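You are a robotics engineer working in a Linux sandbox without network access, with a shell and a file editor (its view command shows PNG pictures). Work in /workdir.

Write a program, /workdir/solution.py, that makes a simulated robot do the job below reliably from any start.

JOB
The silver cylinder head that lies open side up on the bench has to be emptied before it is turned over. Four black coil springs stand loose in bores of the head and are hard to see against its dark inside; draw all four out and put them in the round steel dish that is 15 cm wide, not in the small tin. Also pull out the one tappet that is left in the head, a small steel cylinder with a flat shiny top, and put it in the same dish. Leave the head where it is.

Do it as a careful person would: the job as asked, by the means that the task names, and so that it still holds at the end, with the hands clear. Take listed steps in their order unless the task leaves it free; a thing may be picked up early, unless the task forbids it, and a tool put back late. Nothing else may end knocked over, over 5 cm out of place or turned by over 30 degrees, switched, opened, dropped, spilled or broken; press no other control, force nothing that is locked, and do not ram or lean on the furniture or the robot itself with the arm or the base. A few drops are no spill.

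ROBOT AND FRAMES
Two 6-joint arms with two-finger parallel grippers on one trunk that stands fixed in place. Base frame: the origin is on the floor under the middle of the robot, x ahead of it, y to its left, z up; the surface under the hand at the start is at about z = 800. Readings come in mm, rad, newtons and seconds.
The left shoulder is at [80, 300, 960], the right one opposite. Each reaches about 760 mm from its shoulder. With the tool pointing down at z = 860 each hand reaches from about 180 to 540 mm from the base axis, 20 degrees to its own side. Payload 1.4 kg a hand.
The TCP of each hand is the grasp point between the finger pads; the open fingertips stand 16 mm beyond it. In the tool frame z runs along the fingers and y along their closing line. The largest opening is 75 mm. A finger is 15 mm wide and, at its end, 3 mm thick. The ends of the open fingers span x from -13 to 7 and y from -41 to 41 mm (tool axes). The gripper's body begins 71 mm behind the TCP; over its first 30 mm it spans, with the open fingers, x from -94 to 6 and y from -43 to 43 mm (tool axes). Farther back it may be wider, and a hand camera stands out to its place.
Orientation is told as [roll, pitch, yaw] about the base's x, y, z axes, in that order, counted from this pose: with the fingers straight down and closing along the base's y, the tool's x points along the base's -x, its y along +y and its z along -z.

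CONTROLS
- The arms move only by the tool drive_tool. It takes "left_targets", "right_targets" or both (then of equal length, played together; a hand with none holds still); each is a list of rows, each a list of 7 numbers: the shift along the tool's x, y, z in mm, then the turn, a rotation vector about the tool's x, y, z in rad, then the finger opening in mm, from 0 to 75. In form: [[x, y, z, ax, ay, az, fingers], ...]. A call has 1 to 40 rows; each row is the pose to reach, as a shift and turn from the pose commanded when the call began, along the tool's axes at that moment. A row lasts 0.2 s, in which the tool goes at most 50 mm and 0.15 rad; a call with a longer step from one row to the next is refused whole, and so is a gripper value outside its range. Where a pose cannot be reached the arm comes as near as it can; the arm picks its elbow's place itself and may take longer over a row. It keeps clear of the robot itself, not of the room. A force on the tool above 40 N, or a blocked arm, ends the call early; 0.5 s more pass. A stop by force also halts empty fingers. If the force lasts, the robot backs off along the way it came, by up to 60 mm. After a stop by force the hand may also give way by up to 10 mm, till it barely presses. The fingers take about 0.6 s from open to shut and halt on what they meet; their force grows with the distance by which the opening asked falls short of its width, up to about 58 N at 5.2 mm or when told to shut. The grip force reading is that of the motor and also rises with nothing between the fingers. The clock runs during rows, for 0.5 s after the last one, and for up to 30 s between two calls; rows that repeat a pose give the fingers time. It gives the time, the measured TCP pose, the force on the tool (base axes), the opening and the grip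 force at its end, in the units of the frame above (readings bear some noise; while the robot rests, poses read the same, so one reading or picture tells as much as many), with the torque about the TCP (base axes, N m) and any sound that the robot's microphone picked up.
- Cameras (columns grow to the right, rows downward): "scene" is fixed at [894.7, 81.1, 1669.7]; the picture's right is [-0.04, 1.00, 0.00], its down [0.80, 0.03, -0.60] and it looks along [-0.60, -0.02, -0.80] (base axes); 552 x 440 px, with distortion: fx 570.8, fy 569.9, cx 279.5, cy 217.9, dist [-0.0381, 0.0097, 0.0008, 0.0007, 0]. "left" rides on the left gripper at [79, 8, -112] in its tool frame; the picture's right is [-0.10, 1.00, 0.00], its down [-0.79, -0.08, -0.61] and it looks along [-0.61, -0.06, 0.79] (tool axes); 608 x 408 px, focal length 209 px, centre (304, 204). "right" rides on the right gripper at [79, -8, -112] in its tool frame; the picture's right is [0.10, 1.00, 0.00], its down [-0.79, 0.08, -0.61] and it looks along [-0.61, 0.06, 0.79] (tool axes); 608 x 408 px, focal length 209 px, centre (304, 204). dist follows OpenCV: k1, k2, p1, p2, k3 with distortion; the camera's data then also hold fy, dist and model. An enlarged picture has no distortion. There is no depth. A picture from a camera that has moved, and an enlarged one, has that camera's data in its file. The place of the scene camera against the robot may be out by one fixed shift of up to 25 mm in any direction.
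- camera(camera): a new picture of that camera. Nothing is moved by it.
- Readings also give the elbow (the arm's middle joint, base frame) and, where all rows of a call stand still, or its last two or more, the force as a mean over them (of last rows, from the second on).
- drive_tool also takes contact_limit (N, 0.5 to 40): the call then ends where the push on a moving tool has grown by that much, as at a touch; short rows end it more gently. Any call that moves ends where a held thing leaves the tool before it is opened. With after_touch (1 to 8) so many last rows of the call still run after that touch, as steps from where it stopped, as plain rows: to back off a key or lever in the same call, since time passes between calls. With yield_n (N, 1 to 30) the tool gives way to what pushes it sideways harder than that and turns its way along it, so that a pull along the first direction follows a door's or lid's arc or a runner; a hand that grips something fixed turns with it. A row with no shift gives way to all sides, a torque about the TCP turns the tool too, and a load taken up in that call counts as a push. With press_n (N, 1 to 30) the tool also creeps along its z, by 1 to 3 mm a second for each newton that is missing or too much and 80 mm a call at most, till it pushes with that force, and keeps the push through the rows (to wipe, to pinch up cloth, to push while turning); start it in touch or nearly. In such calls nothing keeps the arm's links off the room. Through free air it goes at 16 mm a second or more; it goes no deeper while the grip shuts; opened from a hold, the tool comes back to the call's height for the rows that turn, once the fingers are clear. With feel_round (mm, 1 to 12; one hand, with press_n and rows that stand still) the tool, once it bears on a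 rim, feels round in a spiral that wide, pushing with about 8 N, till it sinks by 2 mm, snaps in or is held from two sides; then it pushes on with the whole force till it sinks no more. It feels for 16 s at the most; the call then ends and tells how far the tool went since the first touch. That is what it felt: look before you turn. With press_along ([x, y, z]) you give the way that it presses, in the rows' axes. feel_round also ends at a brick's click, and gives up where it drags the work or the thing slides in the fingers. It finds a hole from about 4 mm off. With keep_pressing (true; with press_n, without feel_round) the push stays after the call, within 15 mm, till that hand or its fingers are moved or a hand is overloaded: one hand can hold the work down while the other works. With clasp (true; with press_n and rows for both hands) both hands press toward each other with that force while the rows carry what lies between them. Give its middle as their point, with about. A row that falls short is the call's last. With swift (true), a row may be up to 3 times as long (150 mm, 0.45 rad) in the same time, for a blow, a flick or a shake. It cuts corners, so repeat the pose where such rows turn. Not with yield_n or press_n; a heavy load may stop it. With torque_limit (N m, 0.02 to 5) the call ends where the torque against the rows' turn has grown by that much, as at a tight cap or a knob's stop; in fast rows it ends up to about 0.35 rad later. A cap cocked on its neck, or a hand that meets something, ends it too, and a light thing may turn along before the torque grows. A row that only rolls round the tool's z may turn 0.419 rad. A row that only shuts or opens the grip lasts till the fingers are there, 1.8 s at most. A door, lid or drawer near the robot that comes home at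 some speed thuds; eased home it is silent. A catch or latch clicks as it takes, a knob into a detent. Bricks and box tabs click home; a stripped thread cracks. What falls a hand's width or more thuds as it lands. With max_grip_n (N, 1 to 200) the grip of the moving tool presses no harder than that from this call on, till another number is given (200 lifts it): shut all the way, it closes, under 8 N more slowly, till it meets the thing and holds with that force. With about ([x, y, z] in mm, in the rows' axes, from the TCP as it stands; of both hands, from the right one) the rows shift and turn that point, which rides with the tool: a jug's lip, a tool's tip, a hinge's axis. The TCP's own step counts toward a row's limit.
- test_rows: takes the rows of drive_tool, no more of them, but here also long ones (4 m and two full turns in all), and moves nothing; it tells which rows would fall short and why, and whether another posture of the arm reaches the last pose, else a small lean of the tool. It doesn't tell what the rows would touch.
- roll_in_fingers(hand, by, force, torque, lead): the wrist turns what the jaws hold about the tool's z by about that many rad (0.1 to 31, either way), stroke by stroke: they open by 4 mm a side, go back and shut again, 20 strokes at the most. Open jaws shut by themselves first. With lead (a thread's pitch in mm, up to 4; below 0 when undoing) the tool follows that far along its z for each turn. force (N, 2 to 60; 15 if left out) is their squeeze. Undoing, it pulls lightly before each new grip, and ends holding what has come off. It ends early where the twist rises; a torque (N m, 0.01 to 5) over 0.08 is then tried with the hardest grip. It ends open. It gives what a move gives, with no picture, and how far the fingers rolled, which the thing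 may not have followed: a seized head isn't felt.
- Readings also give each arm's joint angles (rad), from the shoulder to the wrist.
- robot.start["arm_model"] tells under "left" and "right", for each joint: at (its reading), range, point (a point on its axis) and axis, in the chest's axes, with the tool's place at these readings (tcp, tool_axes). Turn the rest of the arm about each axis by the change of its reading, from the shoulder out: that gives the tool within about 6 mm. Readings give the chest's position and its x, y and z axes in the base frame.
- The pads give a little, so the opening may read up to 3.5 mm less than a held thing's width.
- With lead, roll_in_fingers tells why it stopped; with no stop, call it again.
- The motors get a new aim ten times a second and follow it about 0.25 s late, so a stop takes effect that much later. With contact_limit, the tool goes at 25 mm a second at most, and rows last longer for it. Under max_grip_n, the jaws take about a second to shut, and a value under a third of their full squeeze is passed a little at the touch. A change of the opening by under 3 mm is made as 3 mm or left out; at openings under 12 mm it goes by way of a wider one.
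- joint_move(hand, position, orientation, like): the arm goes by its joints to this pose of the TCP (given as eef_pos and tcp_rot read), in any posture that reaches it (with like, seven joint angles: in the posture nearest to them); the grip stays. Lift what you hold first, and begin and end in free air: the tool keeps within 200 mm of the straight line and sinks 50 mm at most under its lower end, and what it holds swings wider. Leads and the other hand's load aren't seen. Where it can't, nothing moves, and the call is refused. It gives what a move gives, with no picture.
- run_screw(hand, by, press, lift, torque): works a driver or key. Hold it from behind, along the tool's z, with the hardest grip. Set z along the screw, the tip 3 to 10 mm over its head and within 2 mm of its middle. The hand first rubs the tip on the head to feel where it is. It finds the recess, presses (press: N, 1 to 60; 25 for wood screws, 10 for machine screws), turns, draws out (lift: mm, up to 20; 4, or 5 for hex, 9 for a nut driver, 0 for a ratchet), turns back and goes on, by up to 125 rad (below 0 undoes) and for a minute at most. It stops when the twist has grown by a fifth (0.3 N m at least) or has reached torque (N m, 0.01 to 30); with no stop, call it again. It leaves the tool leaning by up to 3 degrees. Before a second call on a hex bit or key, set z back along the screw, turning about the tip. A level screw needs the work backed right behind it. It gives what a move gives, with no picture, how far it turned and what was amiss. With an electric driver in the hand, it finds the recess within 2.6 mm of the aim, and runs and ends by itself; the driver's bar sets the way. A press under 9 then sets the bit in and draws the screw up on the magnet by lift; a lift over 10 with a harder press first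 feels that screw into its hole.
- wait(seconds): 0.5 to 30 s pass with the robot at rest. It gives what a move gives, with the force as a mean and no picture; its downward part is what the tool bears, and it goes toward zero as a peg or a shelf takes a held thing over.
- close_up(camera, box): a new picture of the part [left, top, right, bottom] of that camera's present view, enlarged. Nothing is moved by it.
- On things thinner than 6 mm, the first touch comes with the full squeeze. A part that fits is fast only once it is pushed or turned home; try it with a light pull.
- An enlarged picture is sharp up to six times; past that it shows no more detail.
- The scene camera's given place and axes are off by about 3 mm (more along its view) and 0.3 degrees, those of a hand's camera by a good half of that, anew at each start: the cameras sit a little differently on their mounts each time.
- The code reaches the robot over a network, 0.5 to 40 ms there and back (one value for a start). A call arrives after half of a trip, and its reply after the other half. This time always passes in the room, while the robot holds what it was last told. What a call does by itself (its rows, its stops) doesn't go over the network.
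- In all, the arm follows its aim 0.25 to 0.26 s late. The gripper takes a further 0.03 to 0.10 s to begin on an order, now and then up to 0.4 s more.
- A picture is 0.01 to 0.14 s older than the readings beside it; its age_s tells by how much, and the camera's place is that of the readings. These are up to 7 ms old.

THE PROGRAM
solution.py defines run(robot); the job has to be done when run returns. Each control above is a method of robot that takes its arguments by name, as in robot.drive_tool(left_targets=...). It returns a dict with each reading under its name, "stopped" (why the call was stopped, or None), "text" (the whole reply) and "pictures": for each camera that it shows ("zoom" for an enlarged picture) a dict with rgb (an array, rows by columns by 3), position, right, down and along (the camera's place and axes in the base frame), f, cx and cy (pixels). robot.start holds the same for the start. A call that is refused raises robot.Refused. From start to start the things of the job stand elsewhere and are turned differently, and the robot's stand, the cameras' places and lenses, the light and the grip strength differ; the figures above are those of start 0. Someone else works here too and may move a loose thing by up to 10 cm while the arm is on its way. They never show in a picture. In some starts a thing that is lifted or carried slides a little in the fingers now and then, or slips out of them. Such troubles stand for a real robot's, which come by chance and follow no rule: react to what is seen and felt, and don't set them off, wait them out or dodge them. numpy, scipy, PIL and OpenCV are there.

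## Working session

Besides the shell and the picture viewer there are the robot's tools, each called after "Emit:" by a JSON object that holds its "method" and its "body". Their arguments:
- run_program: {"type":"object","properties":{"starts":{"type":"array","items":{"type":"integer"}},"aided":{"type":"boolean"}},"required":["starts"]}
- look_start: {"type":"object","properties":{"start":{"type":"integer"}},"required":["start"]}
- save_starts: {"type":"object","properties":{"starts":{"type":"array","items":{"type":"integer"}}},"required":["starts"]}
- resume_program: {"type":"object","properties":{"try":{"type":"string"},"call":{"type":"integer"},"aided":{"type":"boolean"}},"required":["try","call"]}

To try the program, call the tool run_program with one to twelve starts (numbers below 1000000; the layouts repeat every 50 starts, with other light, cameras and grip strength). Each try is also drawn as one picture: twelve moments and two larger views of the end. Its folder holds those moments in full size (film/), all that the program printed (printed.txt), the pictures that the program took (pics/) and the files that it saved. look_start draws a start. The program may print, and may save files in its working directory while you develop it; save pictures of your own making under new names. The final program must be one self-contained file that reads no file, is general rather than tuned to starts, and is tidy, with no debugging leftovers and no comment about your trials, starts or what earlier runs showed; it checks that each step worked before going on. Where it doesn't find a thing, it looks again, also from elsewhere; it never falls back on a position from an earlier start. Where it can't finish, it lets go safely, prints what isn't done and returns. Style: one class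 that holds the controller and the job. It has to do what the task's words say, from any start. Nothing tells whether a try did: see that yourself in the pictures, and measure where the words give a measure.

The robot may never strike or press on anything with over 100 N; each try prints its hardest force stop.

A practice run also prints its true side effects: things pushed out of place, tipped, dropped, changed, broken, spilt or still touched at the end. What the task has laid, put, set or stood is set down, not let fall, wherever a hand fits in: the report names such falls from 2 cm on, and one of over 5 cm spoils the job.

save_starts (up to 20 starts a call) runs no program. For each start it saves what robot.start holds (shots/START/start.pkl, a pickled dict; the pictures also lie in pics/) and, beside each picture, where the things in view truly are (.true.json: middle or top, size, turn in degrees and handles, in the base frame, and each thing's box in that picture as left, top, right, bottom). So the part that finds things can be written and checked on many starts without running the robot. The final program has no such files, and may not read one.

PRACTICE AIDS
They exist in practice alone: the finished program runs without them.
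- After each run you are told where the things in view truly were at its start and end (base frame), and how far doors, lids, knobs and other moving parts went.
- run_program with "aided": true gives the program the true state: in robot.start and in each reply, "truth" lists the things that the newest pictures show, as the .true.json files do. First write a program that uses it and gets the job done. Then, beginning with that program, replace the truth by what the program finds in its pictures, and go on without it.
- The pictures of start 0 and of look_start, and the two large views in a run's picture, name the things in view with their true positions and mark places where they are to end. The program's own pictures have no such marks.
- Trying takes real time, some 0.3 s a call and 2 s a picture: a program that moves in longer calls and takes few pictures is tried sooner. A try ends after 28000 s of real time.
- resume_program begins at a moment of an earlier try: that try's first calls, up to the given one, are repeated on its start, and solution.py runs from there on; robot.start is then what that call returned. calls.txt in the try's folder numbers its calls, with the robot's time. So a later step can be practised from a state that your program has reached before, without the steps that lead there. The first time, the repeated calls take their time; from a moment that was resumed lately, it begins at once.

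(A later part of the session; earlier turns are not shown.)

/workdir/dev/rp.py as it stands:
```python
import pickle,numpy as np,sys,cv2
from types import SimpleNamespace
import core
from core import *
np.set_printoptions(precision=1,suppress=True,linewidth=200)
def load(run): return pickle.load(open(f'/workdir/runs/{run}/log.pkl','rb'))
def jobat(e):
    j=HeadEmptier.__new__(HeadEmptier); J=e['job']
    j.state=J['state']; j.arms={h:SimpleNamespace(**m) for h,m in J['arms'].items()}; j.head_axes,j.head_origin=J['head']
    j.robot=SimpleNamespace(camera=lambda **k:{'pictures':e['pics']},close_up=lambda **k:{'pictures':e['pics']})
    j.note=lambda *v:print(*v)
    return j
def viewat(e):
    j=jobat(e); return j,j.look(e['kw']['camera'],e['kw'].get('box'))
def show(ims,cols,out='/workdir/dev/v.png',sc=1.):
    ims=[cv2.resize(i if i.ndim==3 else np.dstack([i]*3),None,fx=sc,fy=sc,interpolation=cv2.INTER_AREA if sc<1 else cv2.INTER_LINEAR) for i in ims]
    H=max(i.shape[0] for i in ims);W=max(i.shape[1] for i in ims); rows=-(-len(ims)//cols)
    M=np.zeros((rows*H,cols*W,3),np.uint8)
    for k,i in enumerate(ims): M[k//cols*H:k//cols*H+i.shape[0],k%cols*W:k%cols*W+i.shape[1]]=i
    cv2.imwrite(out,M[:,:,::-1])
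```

Emit:
{"method": "run_program", "body": {"starts": [66,73,59,61,67,56,60,72,64,78], "aided": true}}

```text
start 66: the program ran to its end; ended at 50 s after 25 calls; force stops 0; side effects: none; picture: runs/013_start66/film.png
truly, at the start (base frame, mm): valve spring middle [483.0, -146.0, 916.0], turned -90.0 degrees; spring dish top [427.0, 333.0, 814.0], turned 1.0 degrees; valve spring middle [483.0, -92.0, 916.0], turned -90.0 degrees; valve spring middle [483.0, -58.0, 916.0], turned -90.0 degrees; valve spring middle [483.0, -6.0, 916.0], turned -90.0 degrees; number one tappet middle [482.0, 29.0, 907.0], turned -90.0 degrees; spring dish middle [427.0, 333.0, 821.0], turned 1.0 degrees; twin-cam cylinder head middle [488.0, -120.0, 880.0], turned -90.0 degrees
truly, at the end (base frame, mm): valve spring middle [483.0, -146.0, 916.0], turned -90.0 degrees; spring dish top [427.0, 333.0, 814.0], turned 1.0 degrees; valve spring middle [483.0, -92.0, 916.0], turned -90.0 degrees; valve spring middle [483.0, -58.0, 916.0], turned -90.0 degrees; valve spring middle [483.0, -6.0, 916.0], turned -90.0 degrees; number one tappet middle [482.0, 29.0, 907.0], turned -90.0 degrees; spring dish middle [427.0, 333.0, 821.0], turned 1.0 degrees; twin-cam cylinder head middle [488.0, -120.0, 880.0], turned -90.0 degrees; oil tin middle [845.0, 355.0, 820.0], turned -90.0 degrees; cotton rag middle [751.0, 607.0, 817.0], its own corners [[822.0, 710.0, 801.0], [843.0, 567.0, 801.0], [763.0, 642.0, 847.0], [615.0, 712.0, 801.0]], 23% lying open
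truly, parts that move: flywheel turns from 0 (shut) to 360 (open) degrees: -0 at the start, -0 to -0 on the way, -0 at the end

start 73: the program ran to its end; ended at 49 s after 25 calls; force stops 0; side effects: none; picture: runs/013_start73/film.png
truly, at the start (base frame, mm): valve spring middle [583.0, -246.0, 916.0], turned -90.0 degrees; spring dish top [741.0, 183.0, 814.0], turned -177.0 degrees; valve spring middle [583.0, -192.0, 916.0], turned -90.0 degrees; valve spring middle [583.0, -158.0, 916.0], turned -90.0 degrees; valve spring middle [583.0, -106.0, 916.0], turned -90.0 degrees; number one tappet middle [582.0, -71.0, 907.0], turned -90.0 degrees; twin-cam cylinder head middle [588.0, -220.0, 880.0], turned -90.0 degrees; spring dish middle [741.0, 183.0, 821.0], turned -177.0 degrees
truly, at the end (base frame, mm): valve spring middle [583.0, -246.0, 916.0], turned -90.0 degrees; spring dish top [741.0, 183.0, 814.0], turned -177.0 degrees; valve spring middle [583.0, -192.0, 916.0], turned -90.0 degrees; valve spring middle [583.0, -158.0, 916.0], turned -90.0 degrees; valve spring middle [583.0, -106.0, 916.0], turned -90.0 degrees; number one tappet middle [582.0, -71.0, 907.0], turned -90.0 degrees; spring dish middle [741.0, 183.0, 821.0], turned -177.0 degrees; twin-cam cylinder head middle [588.0, -220.0, 880.0], turned -90.0 degrees; oil tin middle [945.0, 255.0, 820.0], turned -90.0 degrees; motor oil bottle middle [1015.0, 345.0, 911.0], turned -80.0 degrees; lid middle [1015.0, 345.0, 1015.0], turned -80.0 degrees; nylon brush middle [1069.0, 163.0, 842.0], turned -80.0 degrees; cotton rag middle [851.0, 507.0, 817.0], its own corners [[922.0, 610.0, 801.0], [943.0, 467.0, 801.0], [863.0, 542.0, 847.0], [715.0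, 612.0, 801.0]], 23% lying open; degreaser bottle middle [1115.0, 345.0, 935.0], turned 110.0 degrees; degreaser bottle trigger middle [1128.0, 311.0, 1025.0], turned to -0.0 degrees (shut 0.0, open 20.0); narrow chamber brush middle [1145.0, 149.0, 811.0], turned -90.0 degrees
truly, parts that move: degreaser bottle trigger turns from 0 (shut) to 20 (open) degrees: -0 at the start, -0 to -0 on the way, -0 at the end

start 59: the program ran to its end; ended at 48 s after 25 calls; force stops 0; side effects: none; picture: runs/013_start59/film.png
truly, at the start (base frame, mm): valve spring middle [533.0, -296.0, 916.0], turned -90.0 degrees; spring dish top [652.0, 179.0, 814.0], turned -64.0 degrees; valve spring middle [533.0, -242.0, 916.0], turned -90.0 degrees; valve spring middle [533.0, -208.0, 916.0], turned -90.0 degrees; valve spring middle [533.0, -156.0, 916.0], turned -90.0 degrees; number one tappet middle [532.0, -121.0, 907.0], turned -90.0 degrees; twin-cam cylinder head middle [538.0, -270.0, 880.0], turned -90.0 degrees; spring dish middle [652.0, 179.0, 821.0], turned -64.0 degrees; cotton rag middle [801.0, 457.0, 817.0], its own corners [[872.0, 560.0, 801.0], [893.0, 417.0, 801.0], [813.0, 492.0, 847.0], [665.0, 562.0, 801.0]], 23% lying open
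truly, at the end (base frame, mm): valve spring middle [533.0, -296.0, 916.0], turned -90.0 degrees; spring dish top [652.0, 179.0, 814.0], turned -64.0 degrees; valve spring middle [533.0, -242.0, 916.0], turned -90.0 degrees; valve spring middle [533.0, -208.0, 916.0], turned -90.0 degrees; valve spring middle [533.0, -156.0, 916.0], turned -90.0 degrees; number one tappet middle [532.0, -121.0, 907.0], turned -90.0 degrees; spring dish middle [652.0, 179.0, 821.0], turned -64.0 degrees; twin-cam cylinder head middle [538.0, -270.0, 880.0], turned -90.0 degrees; oil tin middle [895.0, 205.0, 820.0], turned -90.0 degrees; motor oil bottle middle [965.0, 295.0, 911.0], turned -80.0 degrees; cotton rag middle [801.0, 457.0, 817.0], its own corners [[872.0, 560.0, 801.0], [893.0, 417.0, 801.0], [813.0, 492.0, 847.0], [665.0, 562.0, 801.0]], 23% lying open; lid middle [965.0, 295.0, 1015.0], turned -80.0 degrees; nylon brush middle [1019.0, 113.0, 842.0], turned -80.0 degrees; degreaser bottle middle [1065.0, 295.0, 935.0], turned 110.0 degrees
truly, parts that move: flywheel turns from 0 (shut) to 360 (open) degrees: -0 at the start, -0 to -0 on the way, -0 at the end

start 61: the program ran to its end; ended at 49 s after 25 calls; force stops 0; side effects: none; picture: runs/013_start61/film.png
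truly, at the start (base frame, mm): valve spring middle [483.0, -246.0, 916.0], turned -90.0 degrees; spring dish top [485.0, 157.0, 814.0], turned 13.0 degrees; valve spring middle [483.0, -192.0, 916.0], turned -90.0 degrees; valve spring middle [483.0, -158.0, 916.0], turned -90.0 degrees; valve spring middle [483.0, -106.0, 916.0], turned -90.0 degrees; number one tappet middle [482.0, -71.0, 907.0], turned -90.0 degrees; spring dish middle [485.0, 157.0, 821.0], turned 13.0 degrees; twin-cam cylinder head middle [488.0, -220.0, 880.0], turned -90.0 degrees; cotton rag middle [751.0, 507.0, 817.0], its own corners [[822.0, 610.0, 801.0], [843.0, 467.0, 801.0], [763.0, 542.0, 847.0], [615.0, 612.0, 801.0]], 23% lying open
truly, at the end (base frame, mm): valve spring middle [483.0, -246.0, 916.0], turned -90.0 degrees; spring dish top [485.0, 157.0, 814.0], turned 13.0 degrees; valve spring middle [483.0, -192.0, 916.0], turned -90.0 degrees; valve spring middle [483.0, -158.0, 916.0], turned -90.0 degrees; valve spring middle [483.0, -106.0, 916.0], turned -90.0 degrees; number one tappet middle [482.0, -71.0, 907.0], turned -90.0 degrees; spring dish middle [485.0, 157.0, 821.0], turned 13.0 degrees; twin-cam cylinder head middle [488.0, -220.0, 880.0], turned -90.0 degrees; oil tin middle [845.0, 255.0, 820.0], turned -90.0 degrees; cotton rag middle [751.0, 507.0, 817.0], its own corners [[822.0, 610.0, 801.0], [843.0, 467.0, 801.0], [763.0, 542.0, 847.0], [615.0, 612.0, 801.0]], 23% lying open
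truly, parts that move: flywheel turns from 0 (shut) to 360 (open) degrees: -0 at the start, -0 to -0 on the way, -0 at the end

start 67: the program ran to its end; ended at 50 s after 25 calls; force stops 0; side effects: none; picture: runs/013_start67/film.png
truly, at the start (base frame, mm): valve spring middle [533.0, -246.0, 916.0], turned -90.0 degrees; spring dish top [451.0, 164.0, 814.0], turned -169.0 degrees; valve spring middle [533.0, -192.0, 916.0], turned -90.0 degrees; valve spring middle [533.0, -158.0, 916.0], turned -90.0 degrees; valve spring middle [533.0, -106.0, 916.0], turned -90.0 degrees; number one tappet middle [532.0, -71.0, 907.0], turned -90.0 degrees; spring dish middle [451.0, 164.0, 821.0], turned -169.0 degrees; twin-cam cylinder head middle [538.0, -220.0, 880.0], turned -90.0 degrees
truly, at the end (base frame, mm): valve spring middle [533.0, -246.0, 916.0], turned -90.0 degrees; spring dish top [451.0, 164.0, 814.0], turned -169.0 degrees; valve spring middle [533.0, -192.0, 916.0], turned -90.0 degrees; valve spring middle [533.0, -158.0, 916.0], turned -90.0 degrees; valve spring middle [533.0, -106.0, 916.0], turned -90.0 degrees; number one tappet middle [532.0, -71.0, 907.0], turned -90.0 degrees; spring dish middle [451.0, 164.0, 821.0], turned -169.0 degrees; twin-cam cylinder head middle [538.0, -220.0, 880.0], turned -90.0 degrees
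truly, parts that move: flywheel turns from 0 (shut) to 360 (open) degrees: -0 at the start, -0 to -0 on the way, -0 at the end

start 56: the program ran to its end; ended at 48 s after 25 calls; force stops 0; side effects: none; picture: runs/013_start56/film.png
truly, at the start (base frame, mm): valve spring middle [583.0, -146.0, 916.0], turned -90.0 degrees; spring dish top [702.0, 303.0, 814.0], turned -22.0 degrees; valve spring middle [583.0, -92.0, 916.0], turned -90.0 degrees; valve spring middle [583.0, -58.0, 916.0], turned -90.0 degrees; valve spring middle [583.0, -6.0, 916.0], turned -90.0 degrees; number one tappet middle [582.0, 29.0, 907.0], turned -90.0 degrees; twin-cam cylinder head middle [588.0, -120.0, 880.0], turned -90.0 degrees; spring dish middle [702.0, 303.0, 821.0], turned -22.0 degrees
truly, at the end (base frame, mm): valve spring middle [583.0, -146.0, 916.0], turned -90.0 degrees; spring dish top [702.0, 303.0, 814.0], turned -22.0 degrees; valve spring middle [583.0, -92.0, 916.0], turned -90.0 degrees; valve spring middle [583.0, -58.0, 916.0], turned -90.0 degrees; valve spring middle [583.0, -6.0, 916.0], turned -90.0 degrees; number one tappet middle [582.0, 29.0, 907.0], turned -90.0 degrees; spring dish middle [702.0, 303.0, 821.0], turned -22.0 degrees; twin-cam cylinder head middle [588.0, -120.0, 880.0], turned -90.0 degrees; oil tin middle [945.0, 355.0, 820.0], turned -90.0 degrees; motor oil bottle middle [1015.0, 445.0, 911.0], turned -80.0 degrees; lid middle [1015.0, 445.0, 1015.0], turned -80.0 degrees; cotton rag middle [851.0, 607.0, 817.0], its own corners [[922.0, 710.0, 801.0], [943.0, 567.0, 801.0], [863.0, 642.0, 847.0], [715.0, 712.0, 801.0]], 23% lying open; nylon brush middle [1069.0, 263.0, 842.0], turned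 -80.0 degrees; degreaser bottle middle [1115.0, 445.0, 935.0], turned 110.0 degrees

start 60: the program ran to its end; ended at 49 s after 25 calls; force stops 0; side effects: none; picture: runs/013_start60/film.png
truly, at the start (base frame, mm): valve spring middle [583.0, -196.0, 916.0], turned -90.0 degrees; spring dish top [553.0, 284.0, 814.0], turned -125.0 degrees; valve spring middle [583.0, -142.0, 916.0], turned -90.0 degrees; valve spring middle [583.0, -108.0, 916.0], turned -90.0 degrees; valve spring middle [583.0, -56.0, 916.0], turned -90.0 degrees; number one tappet middle [582.0, -21.0, 907.0], turned -90.0 degrees; spring dish middle [553.0, 284.0, 821.0], turned -125.0 degrees; twin-cam cylinder head middle [588.0, -170.0, 880.0], turned -90.0 degrees
truly, at the end (base frame, mm): valve spring middle [583.0, -196.0, 916.0], turned -90.0 degrees; spring dish top [553.0, 284.0, 814.0], turned -125.0 degrees; valve spring middle [583.0, -142.0, 916.0], turned -90.0 degrees; valve spring middle [583.0, -108.0, 916.0], turned -90.0 degrees; valve spring middle [583.0, -56.0, 916.0], turned -90.0 degrees; number one tappet middle [582.0, -21.0, 907.0], turned -90.0 degrees; spring dish middle [553.0, 284.0, 821.0], turned -125.0 degrees; twin-cam cylinder head middle [588.0, -170.0, 880.0], turned -90.0 degrees; oil tin middle [945.0, 305.0, 820.0], turned -90.0 degrees; cotton rag middle [851.0, 557.0, 817.0], its own corners [[922.0, 660.0, 801.0], [943.0, 517.0, 801.0], [863.0, 592.0, 847.0], [715.0, 662.0, 801.0]], 23% lying open

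start 72: the program ran to its end; ended at 48 s after 25 calls; force stops 0; side effects: none; picture: runs/013_start72/film.png
truly, at the start (base frame, mm): valve spring middle [483.0, -196.0, 916.0], turned -90.0 degrees; spring dish top [538.0, 267.0, 814.0], turned 132.0 degrees; valve spring middle [483.0, -142.0, 916.0], turned -90.0 degrees; valve spring middle [483.0, -108.0, 916.0], turned -90.0 degrees; valve spring middle [483.0, -56.0, 916.0], turned -90.0 degrees; number one tappet middle [482.0, -21.0, 907.0], turned -90.0 degrees; spring dish middle [538.0, 267.0, 821.0], turned 132.0 degrees; twin-cam cylinder head middle [488.0, -170.0, 880.0], turned -90.0 degrees; cotton rag middle [751.0, 557.0, 817.0], its own corners [[822.0, 660.0, 801.0], [843.0, 517.0, 801.0], [763.0, 592.0, 847.0], [615.0, 662.0, 801.0]], 23% lying open
truly, at the end (base frame, mm): valve spring middle [483.0, -196.0, 916.0], turned -90.0 degrees; spring dish top [538.0, 267.0, 814.0], turned 132.0 degrees; valve spring middle [483.0, -142.0, 916.0], turned -90.0 degrees; valve spring middle [483.0, -108.0, 916.0], turned -90.0 degrees; valve spring middle [483.0, -56.0, 916.0], turned -90.0 degrees; number one tappet middle [482.0, -21.0, 907.0], turned -90.0 degrees; spring dish middle [538.0, 267.0, 821.0], turned 132.0 degrees; twin-cam cylinder head middle [488.0, -170.0, 880.0], turned -90.0 degrees; oil tin middle [845.0, 305.0, 820.0], turned -90.0 degrees; cotton rag middle [751.0, 557.0, 817.0], its own corners [[822.0, 660.0, 801.0], [843.0, 517.0, 801.0], [763.0, 592.0, 847.0], [615.0, 662.0, 801.0]], 23% lying open; motor oil bottle middle [915.0, 395.0, 911.0], turned -80.0 degrees; lid middle [915.0, 395.0, 1015.0], turned -80.0 degrees; nylon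 brush middle [969.0, 213.0, 842.0], turned -80.0 degrees
truly, parts that move: flywheel turns from 0 (shut) to 360 (open) degrees: -0 at the start, -0 to -0 on the way, -0 at the end

start 64: the program ran to its end; ended at 49 s after 25 calls; force stops 0; side effects: none; picture: runs/013_start64/film.png
truly, at the start (base frame, mm): valve spring middle [583.0, -246.0, 916.0], turned -90.0 degrees; valve spring middle [583.0, -192.0, 916.0], turned -90.0 degrees; valve spring middle [583.0, -158.0, 916.0], turned -90.0 degrees; valve spring middle [583.0, -106.0, 916.0], turned -90.0 degrees; number one tappet middle [582.0, -71.0, 907.0], turned -90.0 degrees; spring dish middle [613.0, 190.0, 821.0], turned 119.0 degrees; twin-cam cylinder head middle [588.0, -220.0, 880.0], turned -90.0 degrees
truly, at the end (base frame, mm): valve spring middle [583.0, -246.0, 916.0], turned -90.0 degrees; spring dish top [613.0, 190.0, 814.0], turned 119.0 degrees; valve spring middle [583.0, -192.0, 916.0], turned -90.0 degrees; valve spring middle [583.0, -158.0, 916.0], turned -90.0 degrees; valve spring middle [583.0, -106.0, 916.0], turned -90.0 degrees; number one tappet middle [582.0, -71.0, 907.0], turned -90.0 degrees; spring dish middle [613.0, 190.0, 821.0], turned 119.0 degrees; twin-cam cylinder head middle [588.0, -220.0, 880.0], turned -90.0 degrees; oil tin middle [945.0, 255.0, 820.0], turned -90.0 degrees; cotton rag middle [851.0, 507.0, 817.0], its own corners [[922.0, 610.0, 801.0], [943.0, 467.0, 801.0], [863.0, 542.0, 847.0], [715.0, 612.0, 801.0]], 23% lying open; motor oil bottle middle [1015.0, 345.0, 911.0], turned -80.0 degrees; lid middle [1015.0, 345.0, 1015.0], turned -80.0 degrees

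start 78: the program ran to its end; ended at 49 s after 25 calls; force stops 0; side effects: none; picture: runs/013_start78/film.png
truly, at the start (base frame, mm): valve spring middle [533.0, -146.0, 916.0], turned -90.0 degrees; spring dish top [687.0, 289.0, 814.0], turned 75.0 degrees; valve spring middle [533.0, -92.0, 916.0], turned -90.0 degrees; valve spring middle [533.0, -58.0, 916.0], turned -90.0 degrees; valve spring middle [533.0, -6.0, 916.0], turned -90.0 degrees; number one tappet middle [532.0, 29.0, 907.0], turned -90.0 degrees; twin-cam cylinder head middle [538.0, -120.0, 880.0], turned -90.0 degrees; spring dish middle [687.0, 289.0, 821.0], turned 75.0 degrees
truly, at the end (base frame, mm): valve spring middle [533.0, -146.0, 916.0], turned -90.0 degrees; spring dish top [687.0, 289.0, 814.0], turned 75.0 degrees; valve spring middle [533.0, -92.0, 916.0], turned -90.0 degrees; valve spring middle [533.0, -58.0, 916.0], turned -90.0 degrees; valve spring middle [533.0, -6.0, 916.0], turned -90.0 degrees; number one tappet middle [532.0, 29.0, 907.0], turned -90.0 degrees; spring dish middle [687.0, 289.0, 821.0], turned 75.0 degrees; twin-cam cylinder head middle [538.0, -120.0, 880.0], turned -90.0 degrees; oil tin middle [895.0, 355.0, 820.0], turned -90.0 degrees; motor oil bottle middle [965.0, 445.0, 911.0], turned -80.0 degrees; lid middle [965.0, 445.0, 1015.0], turned -80.0 degrees; nylon brush middle [1019.0, 263.0, 842.0], turned -80.0 degrees; cotton rag middle [801.0, 607.0, 817.0], its own corners [[872.0, 710.0, 801.0], [893.0, 567.0, 801.0], [813.0, 642.0, 847.0], [665.0, 712.0, 801.0]], 23% lying open; degreaser bottle middle [1065.0, 445.0, 935.0], turned 110.0 degrees; narrow chamber brush middle [1095.0, 249.0, 811.0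], turned -90.0 degrees
truly, parts that move: flywheel turns from 0 (shut) to 360 (open) degrees: -0 at the start, -0 to -0 on the way, -0 at the end
```

```bash
cd /workdir/dev; grep -h -E "mount|STOP|TEXT" ../runs/013_*/notes.txt | cut -c1-150 | head -40; cat ../runs/013_start73/notes.txt; python3 - <<'E'
from rp import *
import glob
ims=[]
for s in(66,73,61,60):
    L=[e for e in load(f'013_start{s}') if e['pics']]
    print([(e['n'],e['kw']) for e in L])
    for k in(4,6,8): ims.append(list(L[k]['pics'].values())[0]['rgb'])
show(ims,3,sc=1.)
ims=[]
for s in(66,73,61,60):
    L=[e for e in load(f'013_start{s}') if e['pics']]
    for k in(9,10,12,13): ims.append(list(L[k]['pics'].values())[0]['rgb'])
show(ims,4,out='v2.png',sc=.75)
E
```

```text
3 t=9.1 mount right [ 0.06 -1.14  1.68] 0.70
6 t=18.4 mount left [-1.7 -0.5  3.2] 0.75
3 t=9.1 mount right [-1.7  0.6  4.5] 0.82
6 t=18.6 mount left [ 1.44  1.81 -0.44] 0.72
3 t=9.1 mount right [-1.5 -0.1  3. ] 0.79
6 t=18.4 mount left [-0.31 -0.64  0.34] 0.54
3 t=8.9 mount right [-0.6  3.3  2.6] 0.73
6 t=18.3 mount left [ 3.4 -2.  -2. ] 0.78
3 t=9.2 mount right [-0.04  1.33  1.35] 0.71
6 t=18.4 mount left [-2.5 -2.7  1.7] 0.70
3 t=8.9 mount right [-1.27  1.11 -1.83] 0.60
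6 t=18.3 mount left [-2.1 -0.3  0.2] 0.73
3 t=9.1 mount right [ 2.7 -0.7 -0.9] 0.71
6 t=18.4 mount left [ 2.3 -2.1 -0.1] 0.69
3 t=8.9 mount right [ 1.97 -0.99  0.23] 0.72
6 t=18.2 mount left [-0.3  1.   3.1] 0.76
3 t=9.1 mount right [-1.9  3.5  2.6] 0.75
6 t=18.4 mount left [ 0.6  -0.67 -1.35] 0.69
3 t=9.1 mount right [-3.5 -1.7  5.4] 0.61
6 t=18.4 mount left [ 0.67  0.8  -0.63] 0.78
0 t=0.0 truth [ 582.7 -219.7  930. ] [741. 183. 842.]
3 t=9.1 mount right [-1.9  3.5  2.6] 0.75
6 t=18.4 mount left [ 0.6  -0.67 -1.35] 0.69
8 t=18.4 aim right [ 396.8 -190.9 1142.4] 0.60
10 t=26.2 aim right [ 545.3 -301.7 1062.4] 0.60
12 t=29.2 head right 310.35 0.59 [-1.   2.   3.9] [ 0.42 -1.77  0.33]
13 t=29.2 aim right [ 525.2 -141.4 1068.8] 0.65
15 t=32.1 head right 304.51 0.61 [-1.   2.1  2.1] [ 0.61 -1.51  0.14]
16 t=32.1 aim left [ 399.8  249.1 1088.9] 0.40
18 t=40.5 aim left [ 484.8  252.3 1107.4] 0.55
20 t=43.0 aim left [ 582.   203.7 1022. ] 0.70
[(3, {'camera': 'right', 'box': [204, 140, 404, 274]}), (6, {'camera': 'left', 'box': [204, 140, 404, 274]}), (7, {'camera': 'scene'}), (8, {'camera': 'scene', 'box': [0, 0, 552, 440]}), (10, {'camera': 'right'}), (12, {'camera': 'right'}), (13, {'camera': 'right', 'box': [141, 0, 448, 205]}), (15, {'camera': 'right'}), (16, {'camera': 'right', 'box': [162, 0, 451, 193]}), (18, {'camera': 'left'}), (20, {'camera': 'left'}), (22, {'camera': 'left'}), (23, {'camera': 'left', 'box': [143, 0, 476, 223]}), (25, {'camera': 'left'})]
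[(3, {'camera': 'right', 'box': [204, 140, 404, 274]}), (6, {'camera': 'left', 'box': [204, 140, 404, 274]}), (7, {'camera': 'scene'}), (8, {'camera': 'scene', 'box': [0, 0, 552, 440]}), (10, {'camera': 'right'}), (12, {'camera': 'right'}), (13, {'camera': 'right', 'box': [185, 12, 401, 157]}), (15, {'camera': 'right'}), (16, {'camera': 'right', 'box': [194, 13, 415, 161]}), (18, {'camera': 'left'}), (20, {'camera': 'left'}), (22, {'camera': 'left'}), (23, {'camera': 'left', 'box': [233, 42, 380, 141]}), (25, {'camera': 'left'})]
[(3, {'camera': 'right', 'box': [204, 140, 404, 274]}), (6, {'camera': 'left', 'box': [204, 140, 404, 274]}), (7, {'camera': 'scene'}), (8, {'camera': 'scene', 'box': [0, 0, 552, 440]}), (10, {'camera': 'right'}), (12, {'camera': 'right'}), (13, {'camera': 'right', 'box': [153, 0, 431, 186]}), (15, {'camera': 'right'}), (16, {'camera': 'right', 'box': [156, 0, 476, 214]}), (18, {'camera': 'left'}), (20, {'camera': 'left'}), (22, {'camera': 'left'}), (23, {'camera': 'left', 'box': [145, 0, 474, 220]}), (25, {'camera': 'left'})]
[(3, {'camera': 'right', 'box': [204, 140, 404, 274]}), (6, {'camera': 'left', 'box': [204, 140, 404, 274]}), (7, {'camera': 'scene'}), (8, {'camera': 'scene', 'box': [0, 0, 552, 440]}), (10, {'camera': 'right'}), (12, {'camera': 'right'}), (13, {'camera': 'right', 'box': [185, 16, 412, 168]}), (15, {'camera': 'right'}), (16, {'camera': 'right', 'box': [195, 5, 429, 162]}), (18, {'camera': 'left'}), (20, {'camera': 'left'}), (22, {'camera': 'left'}), (23, {'camera': 'left', 'box': [146, 0, 471, 218]}), (25, {'camera': 'left'})]
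```

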